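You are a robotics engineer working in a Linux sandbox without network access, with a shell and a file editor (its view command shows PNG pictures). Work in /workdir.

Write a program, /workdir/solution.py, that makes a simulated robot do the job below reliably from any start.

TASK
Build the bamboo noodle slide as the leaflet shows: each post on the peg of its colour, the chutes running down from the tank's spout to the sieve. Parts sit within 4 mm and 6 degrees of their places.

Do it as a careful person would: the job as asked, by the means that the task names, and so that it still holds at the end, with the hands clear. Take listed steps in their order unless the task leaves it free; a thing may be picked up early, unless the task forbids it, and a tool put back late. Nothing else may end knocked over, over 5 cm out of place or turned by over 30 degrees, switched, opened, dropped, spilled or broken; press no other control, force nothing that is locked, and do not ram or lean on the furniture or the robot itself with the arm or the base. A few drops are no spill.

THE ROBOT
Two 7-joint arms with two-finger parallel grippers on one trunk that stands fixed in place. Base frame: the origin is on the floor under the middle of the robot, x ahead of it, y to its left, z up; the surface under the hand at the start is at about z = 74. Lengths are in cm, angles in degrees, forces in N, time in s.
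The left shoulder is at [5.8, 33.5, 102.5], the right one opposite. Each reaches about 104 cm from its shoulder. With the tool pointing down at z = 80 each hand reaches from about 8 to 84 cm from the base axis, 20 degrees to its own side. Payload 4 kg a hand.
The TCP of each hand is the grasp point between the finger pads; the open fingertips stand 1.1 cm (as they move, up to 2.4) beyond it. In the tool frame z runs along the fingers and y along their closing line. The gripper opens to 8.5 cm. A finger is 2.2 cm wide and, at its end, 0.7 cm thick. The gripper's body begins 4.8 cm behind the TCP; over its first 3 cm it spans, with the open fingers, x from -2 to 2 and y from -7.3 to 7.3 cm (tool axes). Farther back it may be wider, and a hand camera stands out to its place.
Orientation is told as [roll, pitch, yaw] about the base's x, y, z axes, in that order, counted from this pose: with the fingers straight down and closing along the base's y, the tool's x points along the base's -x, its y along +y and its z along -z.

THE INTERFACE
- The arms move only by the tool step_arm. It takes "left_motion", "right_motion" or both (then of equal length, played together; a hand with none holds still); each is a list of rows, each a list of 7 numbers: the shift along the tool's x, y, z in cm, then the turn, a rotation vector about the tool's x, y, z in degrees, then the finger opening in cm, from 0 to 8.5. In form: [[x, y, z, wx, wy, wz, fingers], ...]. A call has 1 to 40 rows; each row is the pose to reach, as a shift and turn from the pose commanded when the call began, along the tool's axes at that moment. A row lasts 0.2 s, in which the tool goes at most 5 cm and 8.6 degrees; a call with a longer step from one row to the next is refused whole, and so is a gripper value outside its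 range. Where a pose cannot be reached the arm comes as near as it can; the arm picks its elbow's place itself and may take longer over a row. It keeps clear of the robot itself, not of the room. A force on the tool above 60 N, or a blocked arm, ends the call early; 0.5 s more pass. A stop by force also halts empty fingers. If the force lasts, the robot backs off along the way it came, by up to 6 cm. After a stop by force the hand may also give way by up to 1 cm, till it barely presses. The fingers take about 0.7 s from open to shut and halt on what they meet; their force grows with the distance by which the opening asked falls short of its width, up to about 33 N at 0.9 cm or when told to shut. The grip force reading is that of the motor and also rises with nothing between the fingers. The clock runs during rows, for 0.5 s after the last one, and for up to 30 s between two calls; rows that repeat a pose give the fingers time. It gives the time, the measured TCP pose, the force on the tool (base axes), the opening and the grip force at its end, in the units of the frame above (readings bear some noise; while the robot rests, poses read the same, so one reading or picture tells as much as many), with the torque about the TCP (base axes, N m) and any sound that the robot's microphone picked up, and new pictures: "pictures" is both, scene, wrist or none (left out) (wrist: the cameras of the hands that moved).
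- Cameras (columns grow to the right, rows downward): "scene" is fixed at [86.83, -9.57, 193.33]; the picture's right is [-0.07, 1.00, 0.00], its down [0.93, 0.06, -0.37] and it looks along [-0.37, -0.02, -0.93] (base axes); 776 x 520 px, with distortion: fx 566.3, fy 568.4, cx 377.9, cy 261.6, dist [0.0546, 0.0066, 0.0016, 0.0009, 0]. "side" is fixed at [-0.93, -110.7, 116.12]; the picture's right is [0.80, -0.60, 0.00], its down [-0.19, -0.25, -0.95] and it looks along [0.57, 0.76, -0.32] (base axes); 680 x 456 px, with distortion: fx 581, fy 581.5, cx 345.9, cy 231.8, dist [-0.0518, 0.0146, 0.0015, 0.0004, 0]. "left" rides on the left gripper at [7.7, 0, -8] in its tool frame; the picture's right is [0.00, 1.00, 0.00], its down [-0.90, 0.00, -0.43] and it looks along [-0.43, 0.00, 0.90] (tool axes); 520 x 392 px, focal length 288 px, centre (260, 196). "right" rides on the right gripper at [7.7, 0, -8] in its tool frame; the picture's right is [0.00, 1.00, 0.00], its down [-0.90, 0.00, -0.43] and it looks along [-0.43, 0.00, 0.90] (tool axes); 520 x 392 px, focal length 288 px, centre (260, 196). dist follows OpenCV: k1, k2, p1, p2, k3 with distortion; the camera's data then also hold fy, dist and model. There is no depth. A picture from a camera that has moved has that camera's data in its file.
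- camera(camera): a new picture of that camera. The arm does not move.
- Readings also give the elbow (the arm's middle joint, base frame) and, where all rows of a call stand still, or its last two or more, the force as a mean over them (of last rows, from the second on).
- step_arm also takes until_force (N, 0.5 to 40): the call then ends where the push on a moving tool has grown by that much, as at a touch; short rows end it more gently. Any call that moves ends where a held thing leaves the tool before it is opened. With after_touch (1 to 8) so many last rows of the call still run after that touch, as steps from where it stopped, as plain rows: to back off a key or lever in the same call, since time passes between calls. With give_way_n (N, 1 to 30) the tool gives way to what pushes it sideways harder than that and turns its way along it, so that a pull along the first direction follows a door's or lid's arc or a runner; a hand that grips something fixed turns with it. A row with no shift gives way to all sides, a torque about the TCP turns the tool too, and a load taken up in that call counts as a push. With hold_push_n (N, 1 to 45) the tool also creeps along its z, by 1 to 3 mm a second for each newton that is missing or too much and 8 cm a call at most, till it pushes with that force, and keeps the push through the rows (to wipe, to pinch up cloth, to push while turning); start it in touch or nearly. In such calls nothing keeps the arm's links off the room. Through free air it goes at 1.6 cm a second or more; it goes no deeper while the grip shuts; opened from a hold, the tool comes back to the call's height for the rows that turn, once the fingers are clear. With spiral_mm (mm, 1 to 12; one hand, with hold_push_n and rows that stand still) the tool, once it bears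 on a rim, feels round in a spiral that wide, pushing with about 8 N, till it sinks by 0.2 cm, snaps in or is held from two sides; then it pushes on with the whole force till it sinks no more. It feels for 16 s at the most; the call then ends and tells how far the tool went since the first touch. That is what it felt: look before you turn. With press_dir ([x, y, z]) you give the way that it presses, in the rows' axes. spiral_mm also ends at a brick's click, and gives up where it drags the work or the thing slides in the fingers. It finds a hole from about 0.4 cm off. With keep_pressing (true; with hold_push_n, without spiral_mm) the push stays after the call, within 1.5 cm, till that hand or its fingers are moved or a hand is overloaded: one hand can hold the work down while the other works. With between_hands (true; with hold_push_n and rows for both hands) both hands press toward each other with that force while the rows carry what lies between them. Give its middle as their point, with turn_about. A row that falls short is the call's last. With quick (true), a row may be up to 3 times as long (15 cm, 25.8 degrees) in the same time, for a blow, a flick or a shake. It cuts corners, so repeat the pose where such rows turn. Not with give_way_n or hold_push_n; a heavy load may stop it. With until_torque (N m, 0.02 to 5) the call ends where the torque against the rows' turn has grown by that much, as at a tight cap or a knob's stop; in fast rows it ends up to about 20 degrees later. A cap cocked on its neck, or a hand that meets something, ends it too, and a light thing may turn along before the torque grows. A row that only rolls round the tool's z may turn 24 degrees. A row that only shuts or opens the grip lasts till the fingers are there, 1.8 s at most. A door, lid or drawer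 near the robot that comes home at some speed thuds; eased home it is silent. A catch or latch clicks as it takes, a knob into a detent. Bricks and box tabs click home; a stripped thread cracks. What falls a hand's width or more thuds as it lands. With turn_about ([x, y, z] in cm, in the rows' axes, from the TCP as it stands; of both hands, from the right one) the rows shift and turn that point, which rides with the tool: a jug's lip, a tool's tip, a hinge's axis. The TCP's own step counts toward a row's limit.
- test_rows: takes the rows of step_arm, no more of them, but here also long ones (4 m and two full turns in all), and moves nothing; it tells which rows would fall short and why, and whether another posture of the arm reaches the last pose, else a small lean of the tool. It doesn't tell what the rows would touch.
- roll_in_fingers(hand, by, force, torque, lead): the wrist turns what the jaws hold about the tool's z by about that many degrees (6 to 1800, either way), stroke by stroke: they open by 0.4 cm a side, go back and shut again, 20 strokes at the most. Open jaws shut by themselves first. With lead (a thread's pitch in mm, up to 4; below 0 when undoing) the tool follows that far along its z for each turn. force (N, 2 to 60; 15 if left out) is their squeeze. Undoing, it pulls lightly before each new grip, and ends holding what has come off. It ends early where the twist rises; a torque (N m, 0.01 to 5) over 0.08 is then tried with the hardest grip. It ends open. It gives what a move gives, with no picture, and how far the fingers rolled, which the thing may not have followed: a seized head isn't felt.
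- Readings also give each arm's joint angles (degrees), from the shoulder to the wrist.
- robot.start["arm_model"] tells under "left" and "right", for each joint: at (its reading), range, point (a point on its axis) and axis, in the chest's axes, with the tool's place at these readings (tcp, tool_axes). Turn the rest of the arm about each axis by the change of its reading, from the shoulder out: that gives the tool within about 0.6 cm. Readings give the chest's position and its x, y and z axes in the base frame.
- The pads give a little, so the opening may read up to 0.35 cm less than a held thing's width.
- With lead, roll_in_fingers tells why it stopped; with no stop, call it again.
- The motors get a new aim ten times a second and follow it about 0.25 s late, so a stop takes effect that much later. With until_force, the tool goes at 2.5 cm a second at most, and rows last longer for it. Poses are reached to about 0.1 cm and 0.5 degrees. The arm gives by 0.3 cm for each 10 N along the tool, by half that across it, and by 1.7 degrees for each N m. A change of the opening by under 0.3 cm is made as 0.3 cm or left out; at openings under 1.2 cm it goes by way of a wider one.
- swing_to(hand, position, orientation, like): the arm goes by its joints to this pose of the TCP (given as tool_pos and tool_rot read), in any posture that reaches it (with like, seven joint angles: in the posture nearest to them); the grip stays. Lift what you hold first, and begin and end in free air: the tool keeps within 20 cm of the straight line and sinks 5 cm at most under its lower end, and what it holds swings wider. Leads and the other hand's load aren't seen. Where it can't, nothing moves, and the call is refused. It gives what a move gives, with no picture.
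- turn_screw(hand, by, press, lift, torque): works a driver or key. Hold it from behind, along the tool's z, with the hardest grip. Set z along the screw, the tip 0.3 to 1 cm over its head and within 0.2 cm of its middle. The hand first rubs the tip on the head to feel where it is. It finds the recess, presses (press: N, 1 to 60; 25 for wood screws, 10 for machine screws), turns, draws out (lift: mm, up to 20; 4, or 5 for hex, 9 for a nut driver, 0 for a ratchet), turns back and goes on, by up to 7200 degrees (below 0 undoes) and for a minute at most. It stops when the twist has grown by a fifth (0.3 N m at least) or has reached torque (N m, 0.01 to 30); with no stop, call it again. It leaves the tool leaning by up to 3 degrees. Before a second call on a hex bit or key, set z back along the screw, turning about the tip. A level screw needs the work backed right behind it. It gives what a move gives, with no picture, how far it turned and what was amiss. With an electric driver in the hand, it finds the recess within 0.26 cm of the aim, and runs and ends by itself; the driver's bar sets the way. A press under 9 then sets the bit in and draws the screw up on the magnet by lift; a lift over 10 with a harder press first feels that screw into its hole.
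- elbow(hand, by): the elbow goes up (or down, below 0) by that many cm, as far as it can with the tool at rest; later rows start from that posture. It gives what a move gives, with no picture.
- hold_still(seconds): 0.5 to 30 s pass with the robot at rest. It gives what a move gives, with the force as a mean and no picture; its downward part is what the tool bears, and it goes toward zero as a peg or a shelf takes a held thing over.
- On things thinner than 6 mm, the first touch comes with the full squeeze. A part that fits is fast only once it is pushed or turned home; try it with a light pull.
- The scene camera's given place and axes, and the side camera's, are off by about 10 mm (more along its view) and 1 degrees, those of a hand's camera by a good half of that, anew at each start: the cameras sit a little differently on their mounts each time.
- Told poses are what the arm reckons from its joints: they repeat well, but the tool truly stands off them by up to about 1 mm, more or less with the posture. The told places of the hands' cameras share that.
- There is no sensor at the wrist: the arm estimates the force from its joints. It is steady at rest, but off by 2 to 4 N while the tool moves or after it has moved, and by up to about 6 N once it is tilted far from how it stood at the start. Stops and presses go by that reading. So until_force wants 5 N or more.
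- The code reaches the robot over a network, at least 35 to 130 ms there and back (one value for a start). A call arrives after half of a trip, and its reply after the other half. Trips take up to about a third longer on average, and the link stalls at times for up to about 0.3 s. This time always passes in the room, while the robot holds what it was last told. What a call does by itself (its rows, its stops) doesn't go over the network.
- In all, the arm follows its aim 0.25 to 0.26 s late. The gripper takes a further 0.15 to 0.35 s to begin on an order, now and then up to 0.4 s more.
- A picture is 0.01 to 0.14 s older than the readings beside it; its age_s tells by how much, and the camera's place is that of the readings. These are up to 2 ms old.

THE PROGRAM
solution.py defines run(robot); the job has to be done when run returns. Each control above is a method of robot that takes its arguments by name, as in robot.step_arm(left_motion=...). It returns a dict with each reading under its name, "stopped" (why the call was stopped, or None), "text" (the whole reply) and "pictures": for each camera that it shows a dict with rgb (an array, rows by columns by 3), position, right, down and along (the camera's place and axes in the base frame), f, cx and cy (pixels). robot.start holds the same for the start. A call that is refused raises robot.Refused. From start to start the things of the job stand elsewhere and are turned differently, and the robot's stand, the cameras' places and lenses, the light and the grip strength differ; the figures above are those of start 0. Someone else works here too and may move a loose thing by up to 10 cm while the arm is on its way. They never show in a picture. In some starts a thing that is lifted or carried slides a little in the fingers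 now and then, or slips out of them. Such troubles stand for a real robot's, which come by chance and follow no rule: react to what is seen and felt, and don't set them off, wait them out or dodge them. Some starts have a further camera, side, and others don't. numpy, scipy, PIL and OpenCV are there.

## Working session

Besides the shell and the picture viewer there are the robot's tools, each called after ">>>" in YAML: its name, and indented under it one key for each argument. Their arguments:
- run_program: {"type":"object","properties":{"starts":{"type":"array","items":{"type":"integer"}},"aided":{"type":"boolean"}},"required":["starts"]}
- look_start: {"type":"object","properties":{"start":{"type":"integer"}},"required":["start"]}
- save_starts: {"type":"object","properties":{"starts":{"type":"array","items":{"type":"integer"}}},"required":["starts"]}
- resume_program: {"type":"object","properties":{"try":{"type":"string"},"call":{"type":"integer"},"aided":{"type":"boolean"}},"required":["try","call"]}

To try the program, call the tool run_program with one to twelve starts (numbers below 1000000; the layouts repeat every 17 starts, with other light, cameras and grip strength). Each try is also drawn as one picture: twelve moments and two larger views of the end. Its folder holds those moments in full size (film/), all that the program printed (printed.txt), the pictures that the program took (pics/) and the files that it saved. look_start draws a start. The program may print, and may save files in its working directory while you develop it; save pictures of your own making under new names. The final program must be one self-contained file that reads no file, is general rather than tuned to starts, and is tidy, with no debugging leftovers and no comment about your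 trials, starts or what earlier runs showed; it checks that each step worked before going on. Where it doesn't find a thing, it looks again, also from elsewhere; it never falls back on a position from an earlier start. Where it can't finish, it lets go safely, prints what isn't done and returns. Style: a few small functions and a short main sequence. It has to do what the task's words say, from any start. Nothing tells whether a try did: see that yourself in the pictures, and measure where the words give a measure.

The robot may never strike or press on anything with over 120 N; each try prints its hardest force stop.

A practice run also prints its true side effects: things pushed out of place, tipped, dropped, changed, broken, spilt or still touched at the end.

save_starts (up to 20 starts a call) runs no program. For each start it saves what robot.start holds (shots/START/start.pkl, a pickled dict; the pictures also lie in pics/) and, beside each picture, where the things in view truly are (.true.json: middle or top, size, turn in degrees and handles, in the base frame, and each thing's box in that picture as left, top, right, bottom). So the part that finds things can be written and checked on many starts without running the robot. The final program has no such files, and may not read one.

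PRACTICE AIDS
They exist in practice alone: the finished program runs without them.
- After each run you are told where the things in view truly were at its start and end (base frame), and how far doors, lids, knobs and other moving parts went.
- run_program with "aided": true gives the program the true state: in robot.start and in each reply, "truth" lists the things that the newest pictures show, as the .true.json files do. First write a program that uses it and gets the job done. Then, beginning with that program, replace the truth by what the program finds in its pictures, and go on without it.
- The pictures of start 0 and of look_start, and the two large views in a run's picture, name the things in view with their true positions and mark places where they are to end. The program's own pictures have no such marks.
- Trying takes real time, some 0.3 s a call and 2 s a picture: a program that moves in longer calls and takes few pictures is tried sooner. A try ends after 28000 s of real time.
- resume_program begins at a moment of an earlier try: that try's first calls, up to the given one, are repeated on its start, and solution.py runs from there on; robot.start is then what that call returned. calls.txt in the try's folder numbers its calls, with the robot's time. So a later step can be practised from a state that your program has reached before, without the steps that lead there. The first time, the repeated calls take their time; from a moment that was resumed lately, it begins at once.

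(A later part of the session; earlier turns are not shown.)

```bash
cd /workdir; cat src/c_*.py src/d_*.py
```

```text
# ---------------------------------------------------------------- pictures

# For each paint: hue, saturation, spread along and across the hue, log brightness and its spread, contrast with
# the surroundings and its spread, and how common the paint is.
COLOURS = np.array([
    (76, 0.43, 0.10, 0.060, 4.50, 0.45, -0.05, 0.35, 1.0),
    (46, 0.28, 0.07, 0.022, 5.10, 0.45, 0.25, 0.35, 1.0),
    (34, 0.38, 0.08, 0.022, 4.85, 0.40, 0.00, 0.25, 1.0),
    (24, 0.41, 0.06, 0.018, 5.20, 0.22, 0.00, 0.12, 3.0),
    (23, 0.60, 0.08, 0.035, 4.70, 0.40, 0.10, 0.35, 0.3),
    (22, 0.26, 0.08, 0.020, 4.65, 0.30, -0.20, 0.30, 3.0),
    (5, 0.56, 0.08, 0.040, 4.90, 0.45, 0.00, 0.30, 0.3),
    (45, 0.60, 0.08, 0.028, 4.90, 0.45, 0.10, 0.30, 0.3),
    (226, 0.40, 0.12, 0.050, 4.70, 0.50, -0.10, 0.35, 0.3),
    (30, 0.03, 0.05, 0.025, 5.25, 0.35, 0.35, 0.25, 1.0),
    (30, 0.01, 0.05, 0.030, 4.95, 0.30, 0.00, 0.12, 3.0),
    (30, 0.05, 0.12, 0.060, 3.70, 0.55, -0.20, 0.45, 2.0)])
CELL, BORDER = 0.5, 50
gripper_of = lru_cache(64)(make_gripper)


def features(rgb):
    """Two opponent colour axes, log brightness and contrast for each pixel."""
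    r, g, b = np.moveaxis(rgb, -1, 0)
    top = rgb.max(-1) + 8
    around = cv2.medianBlur(np.clip(top[::2, ::2], 0, 255).astype("u1"), 15)
    around = cv2.resize(around, top.shape[::-1]).astype("f4")
    return (r - (g + b) / 2) / top, 0.866 * (g - b) / top, np.log(top), np.log(top / around)


def paint_odds(rgb):
    """How likely each paint is at each pixel, from 0 to 255."""
    a, b, light, contrast = features(rgb)
    odds = [np.full_like(a, 2e-3)]
    for hue, saturation, along, across, bright, bright_by, lift, lift_by, share in COLOURS.astype("f4"):
        cos, sin = np.cos(np.radians(hue)), np.sin(np.radians(hue))
        off = (((a * cos + b * sin - saturation) / along) ** 2 + ((b * cos - a * sin) / across) ** 2
               + ((light - bright) / bright_by) ** 2 + ((contrast - lift) / lift_by) ** 2)
        odds.append(share / (along * across * bright_by * lift_by) * (1 + off / 8) ** -6)
    odds = np.array(odds) / sum(odds)
    odds[WOOD] += 0.4 * odds[PALE]
    odds[PALE] += 0.8 * odds[WHITE] * (light > 5.45)
    slope = np.hypot(*np.gradient(light)) + np.hypot(*np.gradient(a)) + np.hypot(*np.gradient(b))
    edge = cv2.dilate(slope ** 4 / (slope ** 4 + 0.04 ** 4), np.ones((3, 3)))
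    return (255 * np.array([*odds, odds[WHITE] + odds[GREY], edge]).clip(0, 1)).astype("u1")


def grey_of(pictures):
    """The colour that grey has in a camera's pictures."""
    pixels = np.vstack([rgb[::4, ::4].reshape(-1, 3) for rgb in pictures]).astype(float)
    pixels = pixels[(pixels.min(1) > 85) & (pixels.max(1) < 245)]
    tints, grey = pixels / pixels.mean(1, keepdims=True), np.ones(3)
    for reach in (0.16, 0.12, 0.08, 0.08):
        grey = np.median(tints[norm(tints - grey, axis=1) < reach], axis=0)
    return grey


class View:
    """A picture from a hand's camera."""

    def __init__(self, hand, picture):
        axes = Rotation.from_matrix(np.c_[picture["right"], picture["down"], picture["along"]])
        self.hand, self.told, self.raw = hand, frame(axes.as_matrix(), picture["position"]), picture["rgb"]
        self.focal, self.middle = picture["f"], np.array([picture["cx"], picture["cy"]]) - 0.5
        self.size = np.array(self.raw.shape[1::-1])
        self.gripper = Thing(gripper_of(round(min(hand.read("gripper_width"), 8.5), 1)), hand.pose)

    @property
    def T(self):
        return self.told @ self.hand.mount

    @cached_property
    def rgb(self):
        return cv2.GaussianBlur((self.raw / self.hand.grey).astype("f4"), (0, 0), 0.7)

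    @cached_property
    def odds(self):
        return paint_odds(self.rgb)

    def project(self, points):
        """Pixels and depths of points; those behind the camera land outside the picture."""
        own = (points - self.T[:3, 3]) @ self.T[:3, :3]
        depth = np.maximum(own[..., 2:], 1e-3)
        return own[..., :2] / depth * self.focal + self.middle, depth[..., 0]

    def inside(self, spots, margin=2):
        return ((spots > margin) & (spots < self.size - 1 - margin)).all(-1)

    def rays(self, spots):
        return unit(np.c_[(spots - self.middle) / self.focal, np.ones(len(spots))]) @ self.T[:3, :3].T

    def cast(self, things, spots):
        """What the pixels should show; the camera's own gripper is the last owner."""
        return cast([*things, self.gripper], self.T[:3, 3], self.rays(spots))

    def chance(self, paints, spots):
        column, row = np.moveaxis(np.clip(np.rint(spots), 0, self.size - 1).astype(int), -1, 0)
        return self.odds[paints % FACE, row, column] / 255

    def flattened(self, image, plane, cells, beyond=0):
        """An image of this view laid on a grid of cells along a frame's x (rows) and y (columns)."""
        lens = np.array([[self.focal, 0, self.middle[0]], [0, self.focal, self.middle[1]], [0, 0, 1]])
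        warp = lens @ (inv(self.T) @ plane)[:3, [1, 0, 3]] * (CELL, CELL, 1)
        return cv2.warpPerspective(image, warp, cells[::-1], borderValue=beyond,
                                   flags=cv2.WARP_INVERSE_MAP | cv2.INTER_NEAREST)

    def faces(self, thing):
        spot, depth = self.project(thing.centre)
        return depth > 2 and self.inside(spot, -0.7 * self.focal * thing.shape.radius / depth)


# ---------------------------------------------------------------- fitting a model to pictures

Outline = namedtuple("Outline", "view points along paints worth")
TRIALS = np.random.default_rng(0).normal(size=(400, 6)) * np.linspace(0, 1, 400)[:, None] ** 0.3


def across(view, points, along):
    """The pixels of edge points and the edges' normals there."""
    spots = view.project(points)[0]
    return spots, unit(view.project(points + 0.01 * along)[0] - spots) @ [[0, -1], [1, 0]]


def outline(view, things, others):
    """The edges of things that a view should show, with the paints on their two sides."""
    eye = view.T[:3, 3]
    edges = [t.edges(eye, (3 + t.shape.radius / 6) * norm(t.centre - eye) / view.focal) for t in things]
    points, along = (np.vstack(column) for column in zip(*edges))
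    seen = view.inside(view.project(points)[0], 4)
    points, along = points[seen], along[seen]
    spots, normals = across(view, points, along)
    sides = view.cast([*things, *others], np.vstack([spots - 0.2 * normals, spots + 0.2 * normals]))
    depth, paint, owner = (values.reshape(2, -1) for values in sides)
    keep = ((paint[0] != paint[1]) | (owner[0] != owner[1])) & (owner < len(things) + len(others)).all(0)
    keep &= (depth.min(0) > norm(points - eye, axis=1) - 0.6) & ((owner >= 0) & (owner < len(things))).any(0)
    paints = paint[:, keep] % FACE
    return Outline(view, points[keep], along[keep], paints, np.where(paints[0] == paints[1], 0.5, 1))


def crossings(line, spots, normals, reach):
    """For each edge point: the three offsets along its normal that look most like that edge, and how much so."""
    offsets = np.arange(-reach - 1, reach + 1.1, 0.5)
    probe = spots[:, None] + offsets[:, None] * normals[:, None]
    beside = 1.2 * (normals @ [[0, -1], [1, 0]])[:, None]
    rgb = sum(cv2.remap(line.view.rgb, (probe + k * beside).astype("f4"), None, cv2.INTER_CUBIC,
                        borderMode=cv2.BORDER_REPLICATE) for k in (-1, 0, 1)) / 3
    slope = norm(rgb[:, 2:] - rgb[:, :-2], axis=2)
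    before, here, after, probe = slope[:, :-2], slope[:, 1:-1], slope[:, 2:], probe[:, 2:-2]
    likeness = ((here >= before) & (here > after)) * here ** 2 / (here ** 2 + 8 ** 2)
    for sign, own, other in ((-1, *line.paints), (1, *line.paints[::-1])):
        chance = line.view.chance(np.where(own > 0, own, other)[:, None], probe + sign * 1.6 * normals[:, None])
        likeness = likeness * (0.3 + 0.7 * np.sqrt(np.where(own[:, None] > 0, chance, 1 - chance)))
    exact = offsets[2:-2] + 0.25 * (before - after) / np.minimum(before - 2 * here + after, -1e-6)
    best = np.argsort(-likeness, axis=1)[:, :3]
    return np.take_along_axis(exact, best, 1), np.take_along_axis(likeness, best, 1)


def evidence_of(line, change, axes, reach):
    """How the edge points' offsets follow a small motion along and about the axes, and where their edges may be."""
    view, points = line.view, moved(change, line.points)
    spots, normals = across(view, points, line.along @ change[:3, :3].T)
    depth = view.project(points)[1][:, None]
    pull = np.c_[normals * view.focal, -((spots - view.middle) * normals).sum(1)] / depth @ view.T[:3, :3].T
    gain = np.c_[pull @ axes[:3, :3], np.radians(np.cross(points - axes[:3, 3], pull)) @ axes[:3, :3]]
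    pixels = int(np.clip(2.5 * np.percentile(norm(gain * reach, axis=1), 80), 3, 40))
    return gain, *crossings(line, spots, normals, pixels), line.worth


def agreement(gain, offsets, likeness, step, blur):
    """How well each edge candidate agrees with a motion."""
    return likeness * np.exp(-0.5 * ((offsets - (step @ gain.T)[..., None]) / blur) ** 2)


def fit(things, views, others, spread, axes=None):
    """The motion that lays the things' edges on those in the views, and the share of edges that then match.

    The spread says how far the things may be off, along and about the axes (the room's, at their centre).
    """
    axes = shift(*things[0].centre) if axes is None else axes
    spread, total, change, match = np.array(spread, float), np.zeros(6), SAME, 0.0
    for stage in range(3):
        if stage < 2:
            placed, drawn = [Thing(t.shape, change @ t.T) for t in things], change
            lines = [outline(view, shown, others) for view in views if (shown := list(filter(view.faces, placed)))]
            lines = [line for line in lines if len(line.points) > 5]
            if sum(len(line.points) for line in lines) < 15:
                return SAME, 0.0
        here = change @ axes
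        found = [evidence_of(line, change @ inv(drawn), here, spread * (1, 0.2, 0)[stage]) for line in lines]
        gain, offsets, likeness, worth = (np.concatenate(column) for column in zip(*found))
        step, blur = np.zeros(6), (2.5, 1.5, 0.8)[stage]
        if stage == 0:
            few = slice(None, None, len(gain) // 300 + 1)
            blur = max(1.5, 0.35 * np.median(norm(gain * spread, axis=1)))
            scores = agreement(gain[few], offsets[few], likeness[few], TRIALS * spread, blur).max(2) @ worth[few]
            step = TRIALS[np.argmax(scores * (1 - 0.01 * (TRIALS ** 2).sum(1)))] * spread
        for blur in np.geomspace(blur, 0.8, 8):
            fits = agreement(gain, offsets, likeness, step, blur) + 1e-9
            target = (fits * offsets).sum(1) / fits.sum(1)
            weight = worth * fits.sum(1) / (fits.sum(1) + 0.15) / max(blur, 1.5) ** 2
            step = np.linalg.solve((gain.T * weight) @ gain + np.diag(spread ** -2),
                                   gain.T @ (weight * target) - total / spread ** 2)
        total += step
        change = here @ shift(*step[:3]) @ turn(*step[3:]) @ inv(axes)
        match = np.average(agreement(gain, offsets, likeness, step, 1.0).max(1), weights=worth)
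    return change, match


def colour_match(thing, views, others):
    """How well the pixels that a thing should cover have its colours; small patches count almost as large ones."""
    sums, counts = np.full(FACE, 1.5), np.full(FACE, 4.0)
    for view in filter(lambda view: view.faces(thing), views):
        spots = view.project(thing.skin[::len(thing.shape.skin) // 400 + 1])[0]
        spots = 0.92 * spots + 0.08 * spots.mean(0)
        spots = spots[view.inside(spots)]
        _, paint, owner = view.cast([thing, *others], spots)
        paint, spots = paint[owner == 0] % FACE, spots[owner == 0]
        sums += np.bincount(paint, np.sqrt(view.chance(paint, spots)), FACE)
        counts += np.bincount(paint, minlength=FACE)
    return np.average((sums / counts)[thing.shape.paints], weights=counts[thing.shape.paints] ** 0.25)


# ---------------------------------------------------------------- searching the table


@lru_cache
def template(shape, rest):
    """Groups of points that show from above on a resting shape, each with its paint and its weight."""
    thing, rng, seen = Thing(shape, shape.rests[rest]), np.random.default_rng(1), []
    aims = thing.centre + rng.uniform(-1, 1, (5, 4000, 3)) * (shape.radius + 1.5)
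    eyes = thing.centre + 90 * unit(np.array([(0, 0, 2), (1, 0, 2), (-1, 0, 2), (0, 1, 2), (0, -1, 2)]))
    for eye, rays in zip(eyes, unit(aims - eyes[:, None])):
        depth, paint, _ = cast([thing], eye, rays)
        seen.append(np.c_[eye + rays * np.minimum(depth, 200)[:, None], paint % FACE][paint % FACE % BLACK > 0])
    seen = rng.permutation(np.vstack(seen))
    counts = np.bincount(seen[:, 3].astype(int))
    groups = [(paint, seen[seen[:, 3] == paint][:50, :3], counts[paint] ** 0.3 / (counts ** 0.3).sum())
              for paint in np.flatnonzero(counts)]
    rims = rng.permutation(thing.edges(eyes[0], 0.3)[0])
    rims = rims[cast([thing], eyes[0], unit(rims - eyes[0]))[0] > norm(rims - eyes[0], axis=1) - 0.2][:50]
    gap = cKDTree(thing.skin[:, :2]).query(aims[0, :, :2])[0]
    around = np.c_[aims[0, (gap > 0.7) & (gap < 1.5), :2][:40], np.full(40, np.median(rims[:, 2]))]
    return groups + [(EDGE, rims, 0.6), (EDGE, around, -0.3), (counts.argmax(), around, -0.3)]


class Evidence:
    """How much of each paint the views show at the points of a grid, where known things leave them open."""

    def __init__(self, views, known, low, high):
        self.corner = np.array(low) - BORDER * CELL
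        self.cells = tuple(((np.array(high) - low) / CELL).astype(int) + 2 * BORDER)
        self.views, self.floors, self.layers = views, [], {}
        for view in views:
            spots = np.stack(np.meshgrid(*[np.arange(1, n, 3.0) for n in view.size]), -1)
            depth, _, owner = view.cast(known, spots.reshape(-1, 2))
            height = view.T[2, 3] + view.rays(spots.reshape(-1, 2))[:, 2] * np.minimum(depth, 500)
            covers = np.array([bool(thing.shape.grips) for thing in known] + [True, False])
            floor = np.where(covers[owner], 999, np.where(owner < 0, 0, height)).reshape(spots.shape[:2])
            self.floors.append(cv2.resize(cv2.dilate(floor.astype("f4"), np.ones((2, 2))), tuple(view.size),
                                          interpolation=cv2.INTER_NEAREST))

    def layer(self, paint, z):
        """The mean chance of a paint at a height; paint 0 gives which views see each point."""
        if (paint, z) not in self.layers:
            grid = shift(*self.corner, z), self.cells
            if paint == 0:
                layer = np.array([v.flattened(f, *grid, 999) < z + 1.5 for v, f in zip(self.views, self.floors)])
            else:
                shown = np.sqrt(np.array([v.flattened(v.odds[paint], *grid) for v in self.views], "f4") / 255)
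                layer = (shown * self.layer(0, z)).sum(0) / (self.layer(0, z).sum(0, dtype="f4") + 0.3)
            self.layers[paint, z] = layer
        return self.layers[paint, z]

    def table(self):
        """The near right and far left corners of the grey top."""
        grey = self.layer(CHINA, TABLE_TOP)[BORDER:-BORDER, BORDER:-BORDER] > 0.6
        right, left = np.flatnonzero(grey[28:96].mean(0) > 0.5)[[0, -1]]
        near = np.argmax(grey[:, right:left].mean(1) > 0.5)
        return self.corner + CELL * (BORDER + np.array([(near, right), (len(grey), left)]))

    def candidates(self, shape, rest, height, count):
        """The poses in which a shape resting at a height best explains the colours."""
        upright = shape.is_round and abs(shape.rests[rest][2, 2]) > 0.99
        yaws = 360 * spaced(360, 360 if upright else min(15, 60 / shape.radius))
        rows, columns = np.array(self.cells) - 2 * BORDER
        scores = np.zeros((len(yaws), rows, columns), "f4")
        for (paint, points, weight), (score, yaw) in itertools.product(template(shape, rest), zip(scores, yaws)):
            cells = np.rint(moved(shift(z=height) @ turn(z=yaw), points) / CELL).astype(int) + (BORDER, BORDER, 0)
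            total = np.zeros_like(score)
            for row, column, level in cells:
                total += self.layer(paint, level * CELL)[row:row + rows, column:column + columns]
            score += weight / len(points) * total
        peaks = np.argwhere(scores == ndimage.maximum_filter(scores, (3, 7, 7), mode=("wrap", "nearest", "nearest")))
        peaks = peaks[np.argsort(-scores[tuple(peaks.T)])[:count]]
        return [shift(*self.corner + CELL * (peak[1:] + BORDER), height) @ turn(z=yaws[peak[0]]) @ shape.rests[rest]
                for peak in peaks]


# ---------------------------------------------------------------- arms

SIDES = {"left": 1, "right": -1}
UPPER_ARM, FOREARM, WRIST_TO_TCP = 42.08, 31.44, 30.95
JOINT_LIMITS = np.array([175, 126, 175, 145, 175, 117, 175])
JOINT_SIGNS = {"left": np.array([-1, 1, 1, 1, 1, 1, 1]), "right": np.array([1, 1, -1, 1, -1, 1, -1])}
WIDE_OPEN = 8.5


class Trouble(Exception):
    """A step did not go as it should."""


def shoulder(side):
    return np.array([6, 33.5 * SIDES[side], 102.5])


def posture(side, poses):
    """For tool poses: the joint angles with the elbow up, the reach to spare, and the elbow's and wrist's places."""
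    wrist = poses[:, :3, 3] - WRIST_TO_TCP * poses[:, :3, 2] - shoulder(side)
    span, n = norm(wrist, axis=1, keepdims=True), unit(wrist)
    along = np.minimum((UPPER_ARM ** 2 - FOREARM ** 2 + span ** 2) / (2 * span), UPPER_ARM - 0.01)
    elbow = along * n + np.sqrt(UPPER_ARM ** 2 - along ** 2) * unit(UP - n * n[:, 2:])
    u, f, hinge = unit(elbow), unit(wrist - elbow), unit(np.cross(UP, n))
    N = np.stack([np.cross(hinge, f), hinge, f], 1) @ poses[:, :3, :3]
    joints = [np.arctan2(n[:, 1], n[:, 0]), np.arcsin((np.cross(UP, u) * hinge).sum(1)), 0 * n[:, 0],
              np.arccos((u * f).sum(1).clip(-1, 1)), np.arctan2(N[:, 1, 2], N[:, 0, 2]),
              np.arccos(N[:, 2, 2].clip(-1, 1)), np.arctan2(-N[:, 2, 1], N[:, 2, 0])]
    return (np.degrees(joints).T * JOINT_SIGNS[side], UPPER_ARM + FOREARM - span[:, 0],
            elbow + shoulder(side), wrist + shoulder(side))


def slack(side, poses):
    """How far tool poses keep from the arm's limits and from a straight wrist, roughly in degrees."""
    joints, spare, _, _ = posture(side, np.reshape(poses, (-1, 4, 4)))
    to_limits = ((JOINT_LIMITS - np.abs(joints)) * (1, 1, 1, 1, 0.4, 1, 0.5)).min(1)
    return np.min([to_limits, 6 * spare, 2 * (joints[:, 5] - 12)], axis=0).reshape(np.shape(poses)[:-2])


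def course_of(side, T, roll=None):
    """A tool pose as place, lean and yaw; the yaw is counted on past a full turn as the last joint's roll is."""
    lean = unit(np.cross(-UP, T[:3, 2])) * angle(-UP, T[:3, 2])
    yaw = heading(-(turn(*-lean) @ T)[:3, 0])
    joints, _, _, wrist = posture(side, T[None])
    rough = heading(wrist[0] - shoulder(side)) + 180 - SIDES[side] * (joints[0, 6] if roll is None else roll)
    return np.r_[T[:3, 3], lean[:2], yaw + 360 * np.round((rough - yaw) / 360)]


def poses_of(courses):
    flat = np.reshape(courses, (-1, 6))
    turns = (Rotation.from_rotvec(flat[:, 3:] * (1, 1, 0), degrees=True)
             * Rotation.from_rotvec(flat[:, 3:] * (0, 0, 1), degrees=True))
    poses = np.tile(SAME, (len(flat), 1, 1))
    poses[:, :3, :3], poses[:, :3, 3] = turns.as_matrix(), flat[:, :3]
    return (poses @ FINGERS_DOWN).reshape(*np.shape(courses)[:-1], 4, 4)


def paced(courses, pace):
    """The poses of rows that follow courses at so many cm a row at the most, easing in and out."""
    gaps = np.diff(courses, axis=0)
    rows = np.r_[0, np.cumsum(np.maximum(norm(gaps[:, :3], axis=1) / pace, norm(gaps[:, 3:], axis=1) / 8) + 1e-6)]
    count = int(np.ceil(rows[-1])) + 2 if rows[-1] > 0.5 else 1
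    speed = np.minimum(np.minimum(np.arange(count), np.arange(count)[::-1]) + 1, 3)
    at = rows[-1] * np.cumsum(speed) / speed.sum()
    return poses_of(np.transpose([np.interp(at, rows, column) for column in np.transpose(courses)]))


class Hand:
    """One arm: its last reading, its camera's true mounting and what it holds (in the tool's frame)."""

    def __init__(self, robot, side):
        self.robot, self.side, self.reading, self.opening = robot, side, robot.start, WIDE_OPEN
        self.mount, self.grey, self.load, self.grip = SAME, np.ones(3), None, None

    def read(self, name):
        return self.reading[f"{self.side}_{name}"]

    @property
    def pose(self):
        turned = Rotation.from_euler("xyz", self.read("tool_rot"), degrees=True).as_matrix()
        return frame(turned, self.read("tool_pos")) @ FINGERS_DOWN

    @property
    def course(self):
        return course_of(self.side, self.pose, self.read("joint angles")[6])

    @property
    def carried(self):
        return Thing(self.load.shape, self.pose @ self.load.T)

    @property
    def holds(self):
        return abs(self.read("gripper_width") - self.grip.width + 0.05) < 0.5

    def pose_for(self, goal):
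        """The tool pose that has the load at a goal and is turned least from the present one."""
        return min(goal @ self.load.shape.spins @ inv(self.load.T), key=lambda T: norm(turn_of(inv(self.pose) @ T)))

    def play(self, poses, openings=None, **options):
        """Runs through the poses; tells why the arm stopped early, if it did."""
        openings = np.full(len(poses), self.opening) if openings is None else openings
        for first in range(0, len(poses), 40):
            steps = inv(self.pose) @ poses[first:first + 40]
            rows = [[*step[:3, 3].tolist(), *turn_of(step).tolist(), float(opening)]
                    for step, opening in zip(steps, openings[first:])]
            self.reading = self.robot.step_arm(**{f"{self.side}_motion": rows}, **options)
            self.opening = rows[-1][-1]
            if self.reading["stopped"]:
                return self.reading["stopped"]
        return None

    def go(self, T, pace=2.0, **options):
        """Goes straight to a pose nearby."""
        start, end = self.course, course_of(self.side, T)
        end[5] += 360 * np.round((start[5] - end[5]) / 360)
        return self.play(paced([start, end], pace), **options)

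    def set_fingers(self, opening):
        self.play([self.pose], [opening])

    def raise_elbow(self):
        """Brings the elbow back up if it has swung aside."""
        if norm(posture(self.side, self.pose[None])[2][0] - self.read("elbow")) > 11:
            self.reading = self.robot.elbow(hand=self.side, by=30)

    def look(self):
        return View(self, self.robot.camera(camera=self.side)["pictures"][self.side])
```

```bash
cd /workdir; cat src/e_*.py src/f_*.py
```

```text
# ---------------------------------------------------------------- what stands where

WORK_AREA = np.array([(17, -94), (92, 58)])
LEAST, SURE = 0.17, 0.3  # scores of a search
GONE, THERE = 0.14, 0.25  # shares of matching edges
FLAT = np.array([1, 1, 0.01, 0.01, 0.01, 1])
LANDMARKS = np.array([(*place, BASE_TOP) for place in [*sum(PEGS.values(), []), *CUP_RINGS, TUB_RING]])
KIT = {CHUTE: 3, TUB: 1, SIEVE: 1, TANK: 1, CUP: 2, **{post: 2 for post in POSTS.values()}, LID: 1, SPOUT: 1}
Guess = namedtuple("Guess", "score thing")


def refit(thing, views, others, spread, axes=None):
    """A thing where the views show it, and how well its edges match there."""
    change, match = fit([thing], views, others, spread, axes)
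    return Thing(thing.shape, change @ thing.T), match


def track(thing, view, others, spread, guesses, wider, axes=None):
    """A thing fitted close to its pose, unless it matches clearly better near one of the guessed poses."""
    near = refit(thing, [view], others, spread, axes)
    rough = [refit(Thing(thing.shape, T), [view], others, wider, axes) for T in guesses]
    far = refit(max(rough, key=lambda pair: pair[1])[0], [view], others, spread, axes)
    return far if far[1] > 1.12 * near[1] + 0.02 else near


def sightings(T, views):
    """The base as each view that covers it would place it, starting from a pose, and how well it matches."""
    fits = [(view, refit(Thing(BASE, T), [view], [], FLAT * (1.3, 1.3, 1, 1, 1, 2))[0]) for view in views
            if view.inside(view.project(moved(T, LANDMARKS))[0]).sum() >= 7]
    return [(view, *refit(base, [view], [], (0.2, 0.2, 0.5, 1, 1, 0.5))) for view, base in fits]


def find_base(views):
    guesses = [T @ end for T in Evidence(views, [], *WORK_AREA).candidates(BASE, 0, TABLE_TOP, 2)
               for end in (SAME, turn(z=180))]
    return Thing(BASE, max(guesses, key=lambda T: sum(match for *_, match in sightings(T, views))))


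def calibrate(hands, views, rough):
    """Works out, from how the base shows in the views, where it is and how each camera sits on its hand."""
    def unpack(x):
        for hand, offset in zip(hands, x[6:].reshape(-1, 6)):
            hand.mount = shift(*offset[:3]) @ turn(*offset[3:])
        return nudged(rough.T, x[:6])

    def misfit(x):
        marks = moved(unpack(x), LANDMARKS)
        errors = [(view.project(marks)[0] - spots)[view.inside(spots)].ravel() / 0.5 for view, spots in seen]
        return np.concatenate([*errors, x / np.r_[9, 9, 0.05, 0.05, 0.05, 9, np.tile([0.6] * 6, len(hands))]])

    seen = [(view, view.project(moved(base.T, LANDMARKS))[0])
            for view, base, match in sightings(rough.T, views) if match > 0.25]
    if any(sum(view.hand is hand for view, _ in seen) < 2 for hand in hands):
        raise Trouble("the base does not show well enough")
    return Thing(BASE, unpack(least_squares(misfit, np.zeros(6 + 6 * len(hands)), loss="soft_l1").x))


def find_leaflet(views, base):
    """The leaflet stands where the views agree on what is printed on its page."""
    def agreed(x, yaw):
        plane = shift(x, base.centre[1], TABLE_TOP) @ turn(z=yaw) @ PAGE @ turn(y=-90) @ shift(y=-40)
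        shown = np.array([view.flattened(detail, plane, (40, 160)) for view, detail in zip(views, details)])
        return np.convolve(np.cbrt(shown.sum(0) ** 2 - (shown ** 2).sum(0)).sum(0), np.ones(84), "valid")

    greys = [np.log(view.rgb.mean(2) + 8) for view in views]
    details = [np.clip(cv2.GaussianBlur(g, (0, 0), 2) - cv2.GaussianBlur(g, (0, 0), 7), -0.1, 0.1) for g in greys]
    x, yaw = base.centre[0] + 24, 0
    for xs, yaws in ((np.arange(-12, 13), np.arange(-15, 16, 3)), (np.arange(-3, 4) / 4, np.arange(-2, 3))):
        x, yaw = max(itertools.product(x + xs, yaw + yaws), key=lambda guess: agreed(*guess).max())
    aside = CELL * agreed(x, yaw).argmax() - 19
    rough = Thing(LEAFLET, shift(x, base.centre[1], TABLE_TOP) @ turn(z=yaw) @ shift(y=aside))
    return refit(rough, views, [base], FLAT * (0.3, 1.5, 1, 1, 1, 0.5))[0]


def ground(points, things, margin):
    """The height of the table, tray or base under each point, with these grown by a margin."""
    heights = np.full(len(points), TABLE_TOP)
    for thing in things:
        if thing.shape in (BASE, *TRAYS):
            half = thing.shape.solids[0].half
            on = (np.abs(moved(inv(thing.T), points)[:, :2]) < half[:2] + margin).all(1)
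            heights[on] = TABLE_TOP + 2 * half[2]
    return heights


def judged(thing, views, others, spread=(0.7, 0.7, 0.5, 8, 8, 6)):
    """A guess fitted to the views and scored by its edges, its colours and how it rests on the ground."""
    thing, _ = refit(thing, views, others, spread)
    thing, match = refit(thing, views, others, (0.3, 0.3, 0.3, 5, 5, 3))
    sunk = np.max(ground(thing.skin, others, -0.3) - thing.skin[:, 2])
    score = match * colour_match(thing, views, others) * np.interp(sunk, (0.2, 1.5), (1, 0.5))
    return Guess(0 if overlaps(thing, others) else score, thing)


def settled(thing, others):
    """A thing put exactly on the ground, and exactly level, where it nearly is so."""
    T = thing.T
    for rest in thing.shape.rests:
        up = T[:3, :3] @ rest[2, :3] if thing.shape is not SPOUT else unit(UP - T[:3, 2] * T[2, 2])
        if angle(up, UP) < 2.5:
            T = nudged(T, np.r_[0, 0, 0, unit(np.cross(up, UP)) * angle(up, UP)], thing.shape.centre)
    skin = moved(T, thing.shape.skin)
    sunk = np.max(ground(skin, others, -0.3) - skin[:, 2])
    return Thing(thing.shape, shift(z=sunk) @ T if abs(sunk) < 0.45 else T)


def overlaps(thing, others):
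    near = [other.skin for other in others if norm(other.centre - thing.centre) < other.shape.radius + 2]
    return bool(near) and np.mean(cKDTree(np.vstack(near)).query(thing.skin)[0] < 0.25) > 0.3


def best_of(guesses):
    return max(guesses, key=lambda guess: guess.score)


def right_way_round(guess, views, others):
    for other in guess.thing.shape.lookalikes if guess.score > LEAST else ():
        guess = best_of([guess, judged(Thing(guess.thing.shape, guess.thing.T @ other), views, others)])
    return guess


def search(shape, views, known, area, hints=()):
    """The likeliest place of a shape besides the known things; odd rests are tried if the usual one fails."""
    evidence = Evidence(views, known, *area)
    best = best_of([Guess(-1, None), *(judged(hint, views, known) for hint in hints)])
    heights = (TRAY_TOP / 2, BASE_TOP) if hints else (TRAY_TOP / 2,)
    for rest in range(len(shape.rests)):
        for height in heights:
            guesses = evidence.candidates(shape, rest, TABLE_TOP + height, 4)
            best = best_of([best, *(judged(Thing(shape, T), views, known) for T in guesses)])
        if best.score > SURE:
            break
    return right_way_round(best, views, known)


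def find_trays(views, known, area):
    """The trays on the two sides of the base, each turned so that its x points away from the robot."""
    middle, trays = known[0].centre[1], []
    for shape, half in zip(TRAYS, ([(area[0, 0], middle), area[1]], [area[0], (area[1, 0], middle)])):
        guesses = [T @ turn(z=90 * round(-heading(T[:3, 0]) / 90))
                   for T in Evidence(views, known, *np.array(half)).candidates(shape, 0, TABLE_TOP, 5)]
        tray, match = max((refit(Thing(shape, T), views, known, FLAT * (1.5, 1.5, 1, 1, 1, 4)) for T in guesses),
                          key=lambda pair: pair[1])
        trays += [tray] if match > 0.25 else []
    return trays


# ---------------------------------------------------------------- keeping clear

BACK, LIFT, CRUISE = 4.5, 4.0, 108
Plan = namedtuple("Plan", "cost hand thing grip pick place")
NO_PLAN = Plan(np.inf, *[None] * 5)


@lru_cache(256)
def gripper_boxes(width, opening):
    """Boxes around a gripper whose fingers move between two openings: x from, x to, |y| from, |y| to, and front."""
    tip, inner, outer = fingertips(width), width / 2, opening / 2
    return np.array([(-1.1, 1.1, inner, outer + 0.75, tip), (-1.1, 1.1, inner, outer + 1.45, tip - 0.6),
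                     (-1.5, 1.5, inner, outer + 3.0, tip - 3.75), (-2, 2, inner, outer + 3.8, tip - 5.5),
                     (-2, 2, 0, 7.2, -6), (-2, 2, 0, 3.75, -4.8), (-3.75, 3.75, 0, 3.75, -10.5),
                     (6.5, 10.2, 0, 1.4, -8.6), (-5.7, -3, 0, 2, -8.6), (-5, 8.3, 0, 4.8, -14.2)])


def box_gap(boxes, points):
    """The least distance, up to 3 cm, from points in the tool's frame to boxes that reach back to the wrist."""
    x, y, z = points[:, 0], np.abs(points[:, 1]), points[:, 2]
    near = (y < 11) & (x > -9) & (x < 13) & (z < 5.5) & (z > -38)
    x, y, z = x[near, None], y[near, None], z[near, None]
    gaps = [np.maximum(boxes[:, 0] - x, x - boxes[:, 1]), np.maximum(boxes[:, 2] - y, y - boxes[:, 3]), z - boxes[:, 4]]
    return np.sqrt((np.maximum(gaps, 0) ** 2).sum(0).min(initial=9))


class Room:
    """The things that a hand and its load have to keep clear of."""

    def __init__(self, things):
        self.things = things
        points = np.vstack([thing.skin for thing in things])
        self.points = points[points[:, 2] > ground(points, things, 0.1) + 0.1]
        self.tree = cKDTree(self.points)

    def height(self, points):
        return np.min(points[:, 2] - ground(points, self.things, 0.3))

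    def gaps(self, side, T, boxes, load=None):
        """How far an arm with its tool at a pose, and its load, stay from the things and from the ground."""
        corners = np.vstack([np.c_[boxes[:, x], y * boxes[:, 3], boxes[:, 4]] for x in (0, 1) for y in (-1, 1)])
        _, _, (elbow,), (wrist,) = posture(side, T[None])
        arm = np.linspace(wrist, elbow, 8)
        aside = min(box_gap(boxes, moved(inv(T), self.points)), self.tree.query(arm, distance_upper_bound=12)[0].min() - 7)
        above = min(self.height(moved(T, corners)), self.height(arm) - 7)
        if load is not None:
            skin = moved(T @ load.T, load.shape.skin[::4])
            aside, above = min(aside, self.tree.query(skin, distance_upper_bound=3)[0].min()), min(above, self.height(skin))
        return aside, above

    def crowding(self, side, T, grip):
        """The cost of the gripper's nearness to things while it opens or shuts at a pose, or lifts from there."""
        aside, above = self.gaps(side, T, gripper_boxes(grip.width, grip.opening))
        if aside < 0.2 or above < 0.12:
            return np.inf
        if T[2, 2] > -0.99:
            lifted = [self.gaps(side, shift(z=z) @ T, gripper_boxes(grip.width, grip.width))[0] for z in (2.5, 6)]
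            aside = min(aside, *lifted)
        return 8 * max(0, 1 - aside / 1.3) ** 2 if aside >= 0.2 else np.inf

    def cheapest(self, side, poses, costs, grip, bound=np.inf):
        """Of poses with costs of their own, the one that costs least with its crowding, if under a bound."""
        best = None
        for index in np.argsort(costs):
            if costs[index] >= bound:
                break
            cost = costs[index] + self.crowding(side, poses[index], grip)
            if cost < bound:
                bound, best = cost, poses[index]
        return (np.inf if best is None else bound), best


def strain(side, poses):
    """The cost of working at poses, which the arm must also reach when drawn back and when lifted."""
    least = np.min([slack(side, p) for p in (poses, poses @ shift(z=-BACK), shift(z=LIFT + 2) @ poses)], axis=0)
    return np.where(least > 4, 8 * np.maximum(0, 1 - least / 28) ** 2, np.inf)


@lru_cache
def usable_grips(shape):
    """The grips in which only the fingers' pads touch the shape."""
    return [grip for grip in shape.grips
            if box_gap(gripper_boxes(grip.width + 0.5, grip.width)[2:], moved(inv(grip.T), shape.skin)) > 0.25]


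def plan_move(hands, thing, goal, room, whim, firm=True, bound=np.inf):
    """The cheapest way to take a thing to a goal in one grip; whims are random costs that vary a second try."""
    grips, best = [grip for grip in usable_grips(thing.shape) if grip.firm or not firm], NO_PLAN
    tools = thing.shape.spins[None] @ np.array([grip.T for grip in grips])[:, None]
    for hand in hands:
        picks, places = thing.T @ tools, goal @ tools
        pick_costs, place_costs = strain(hand.side, picks), strain(hand.side, places)
        own = np.array([grip.cost for grip in grips]) + whim(len(grips))
        floors = own + pick_costs.min(1) + place_costs.min(1)
        for k in np.argsort(floors):
            spare = min(bound, best.cost) - own[k]
            if floors[k] >= spare + own[k]:
                break
            first, pick = room.cheapest(hand.side, picks[k], pick_costs[k], grips[k], spare - place_costs[k].min())
            if pick is not None:
                second, place = room.cheapest(hand.side, places[k], place_costs[k], grips[k], spare - first)
                if place is not None:
                    best = Plan(own[k] + first + second, hand, thing, grips[k], pick, place)
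    return best


def free_spots(shape, rest, room, area):
    """Poses for a resting shape on level ground with room around it, the roomiest and most central first."""
    flat, spots = cKDTree(room.points[:, :2]), []
    outline_of_foot = moved(rest, shape.skin[::9])
    for x, y in itertools.product(np.arange(area[0, 0] + 5, 75, 2.0), np.arange(area[0, 1] + 8, area[1, 1] - 8, 2.0)):
        for yaw in (0,) if shape.is_round and abs(rest[2, 2]) > 0.99 else range(0, 360, 45):
            foot = moved(shift(x, y) @ turn(z=yaw), outline_of_foot)
            room_left = min(flat.query(foot[:, :2], distance_upper_bound=7)[0].min(), 6, foot[:, 0].min() - area[0, 0])
            if room_left > 2:
                heights = ground(np.vstack([foot + (a, b, 0) for a in (-1, 1) for b in (-1, 1)]), room.things, 0)
                if np.ptp(heights) == 0 and heights[0] < TABLE_TOP + BASE_TOP - 0.1:
                    spots.append((np.hypot(x - 45, y + 3) / 8 - room_left, shift(x, y, heights[0]) @ turn(z=yaw) @ rest))
    return [T for _, T in sorted(spots, key=lambda spot: spot[0])]


def within_reach(side, courses, wanted):
    """The courses, each moved toward or away from the shoulder as little as it takes to have the wanted slack."""
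    out = courses[:, :2] - shoulder(side)[:2]
    way = np.c_[unit(out) * np.sign(48 - norm(out, axis=1, keepdims=True)), np.zeros((len(out), 4))]
    tries = courses[:, None] + np.arange(0, 20, 0.5)[:, None] * way[:, None]
    good = slack(side, poses_of(tries)) >= wanted
    return tries[np.arange(len(tries)), good.argmax(1)] if good.any(1).all() else None


def high_route(hand, goal):
    """Three legs to a high pose that keep above anything that may stand on the table."""
    start, end = hand.course, course_of(hand.side, goal)
    raised = np.r_[start[:2], max(start[2], CRUISE - 2), start[3:]]
    return [start, raised], [raised, end], [end, end]


def route(hand, goal, room, opening):
    """Three legs to a pose: up, across at the lowest height that is clear, and down."""
    def clear(leg, boxes, least):
        return leg is not None and all((np.array(room.gaps(hand.side, T, boxes, hand.load)) >= least).all()
                                       for T in poses_of(leg))

    def line(a, b):
        count = int(max(norm((b - a)[:3]) / 1.5, norm((b - a)[3:]) / 6)) + 2
        return within_reach(hand.side, np.linspace(a, b, count), wanted)

    ends = hand.course, course_of(hand.side, goal)
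    wanted = min(8, slack(hand.side, poses_of(ends)).min() - 0.01)
    width = round(min(hand.read("gripper_width"), WIDE_OPEN), 1)
    openings = (width, width, width) if hand.load else (width, max(width, opening), opening)
    boxes = [gripper_boxes(min(width, each), each) for each in openings]
    least = [0.6 * np.minimum(room.gaps(hand.side, poses_of(end), box, hand.load), 1) - 0.01
             for end, box in zip(ends, boxes[::2])]
    for height in max(ends[0][2], ends[1][2]) + np.arange(0, 40, 1.5):
        first, last = (np.r_[end[:2], height, end[3:]] for end in ends)
        across_there = line(first, last)
        if clear(across_there, boxes[1], 2):
            legs = [line(ends[0], first), across_there, line(last, ends[1])]
            if clear(legs[0], boxes[0], least[0]) and clear(legs[2], boxes[2], least[1]):
                return legs
    raise Trouble("there is no clear way")
```

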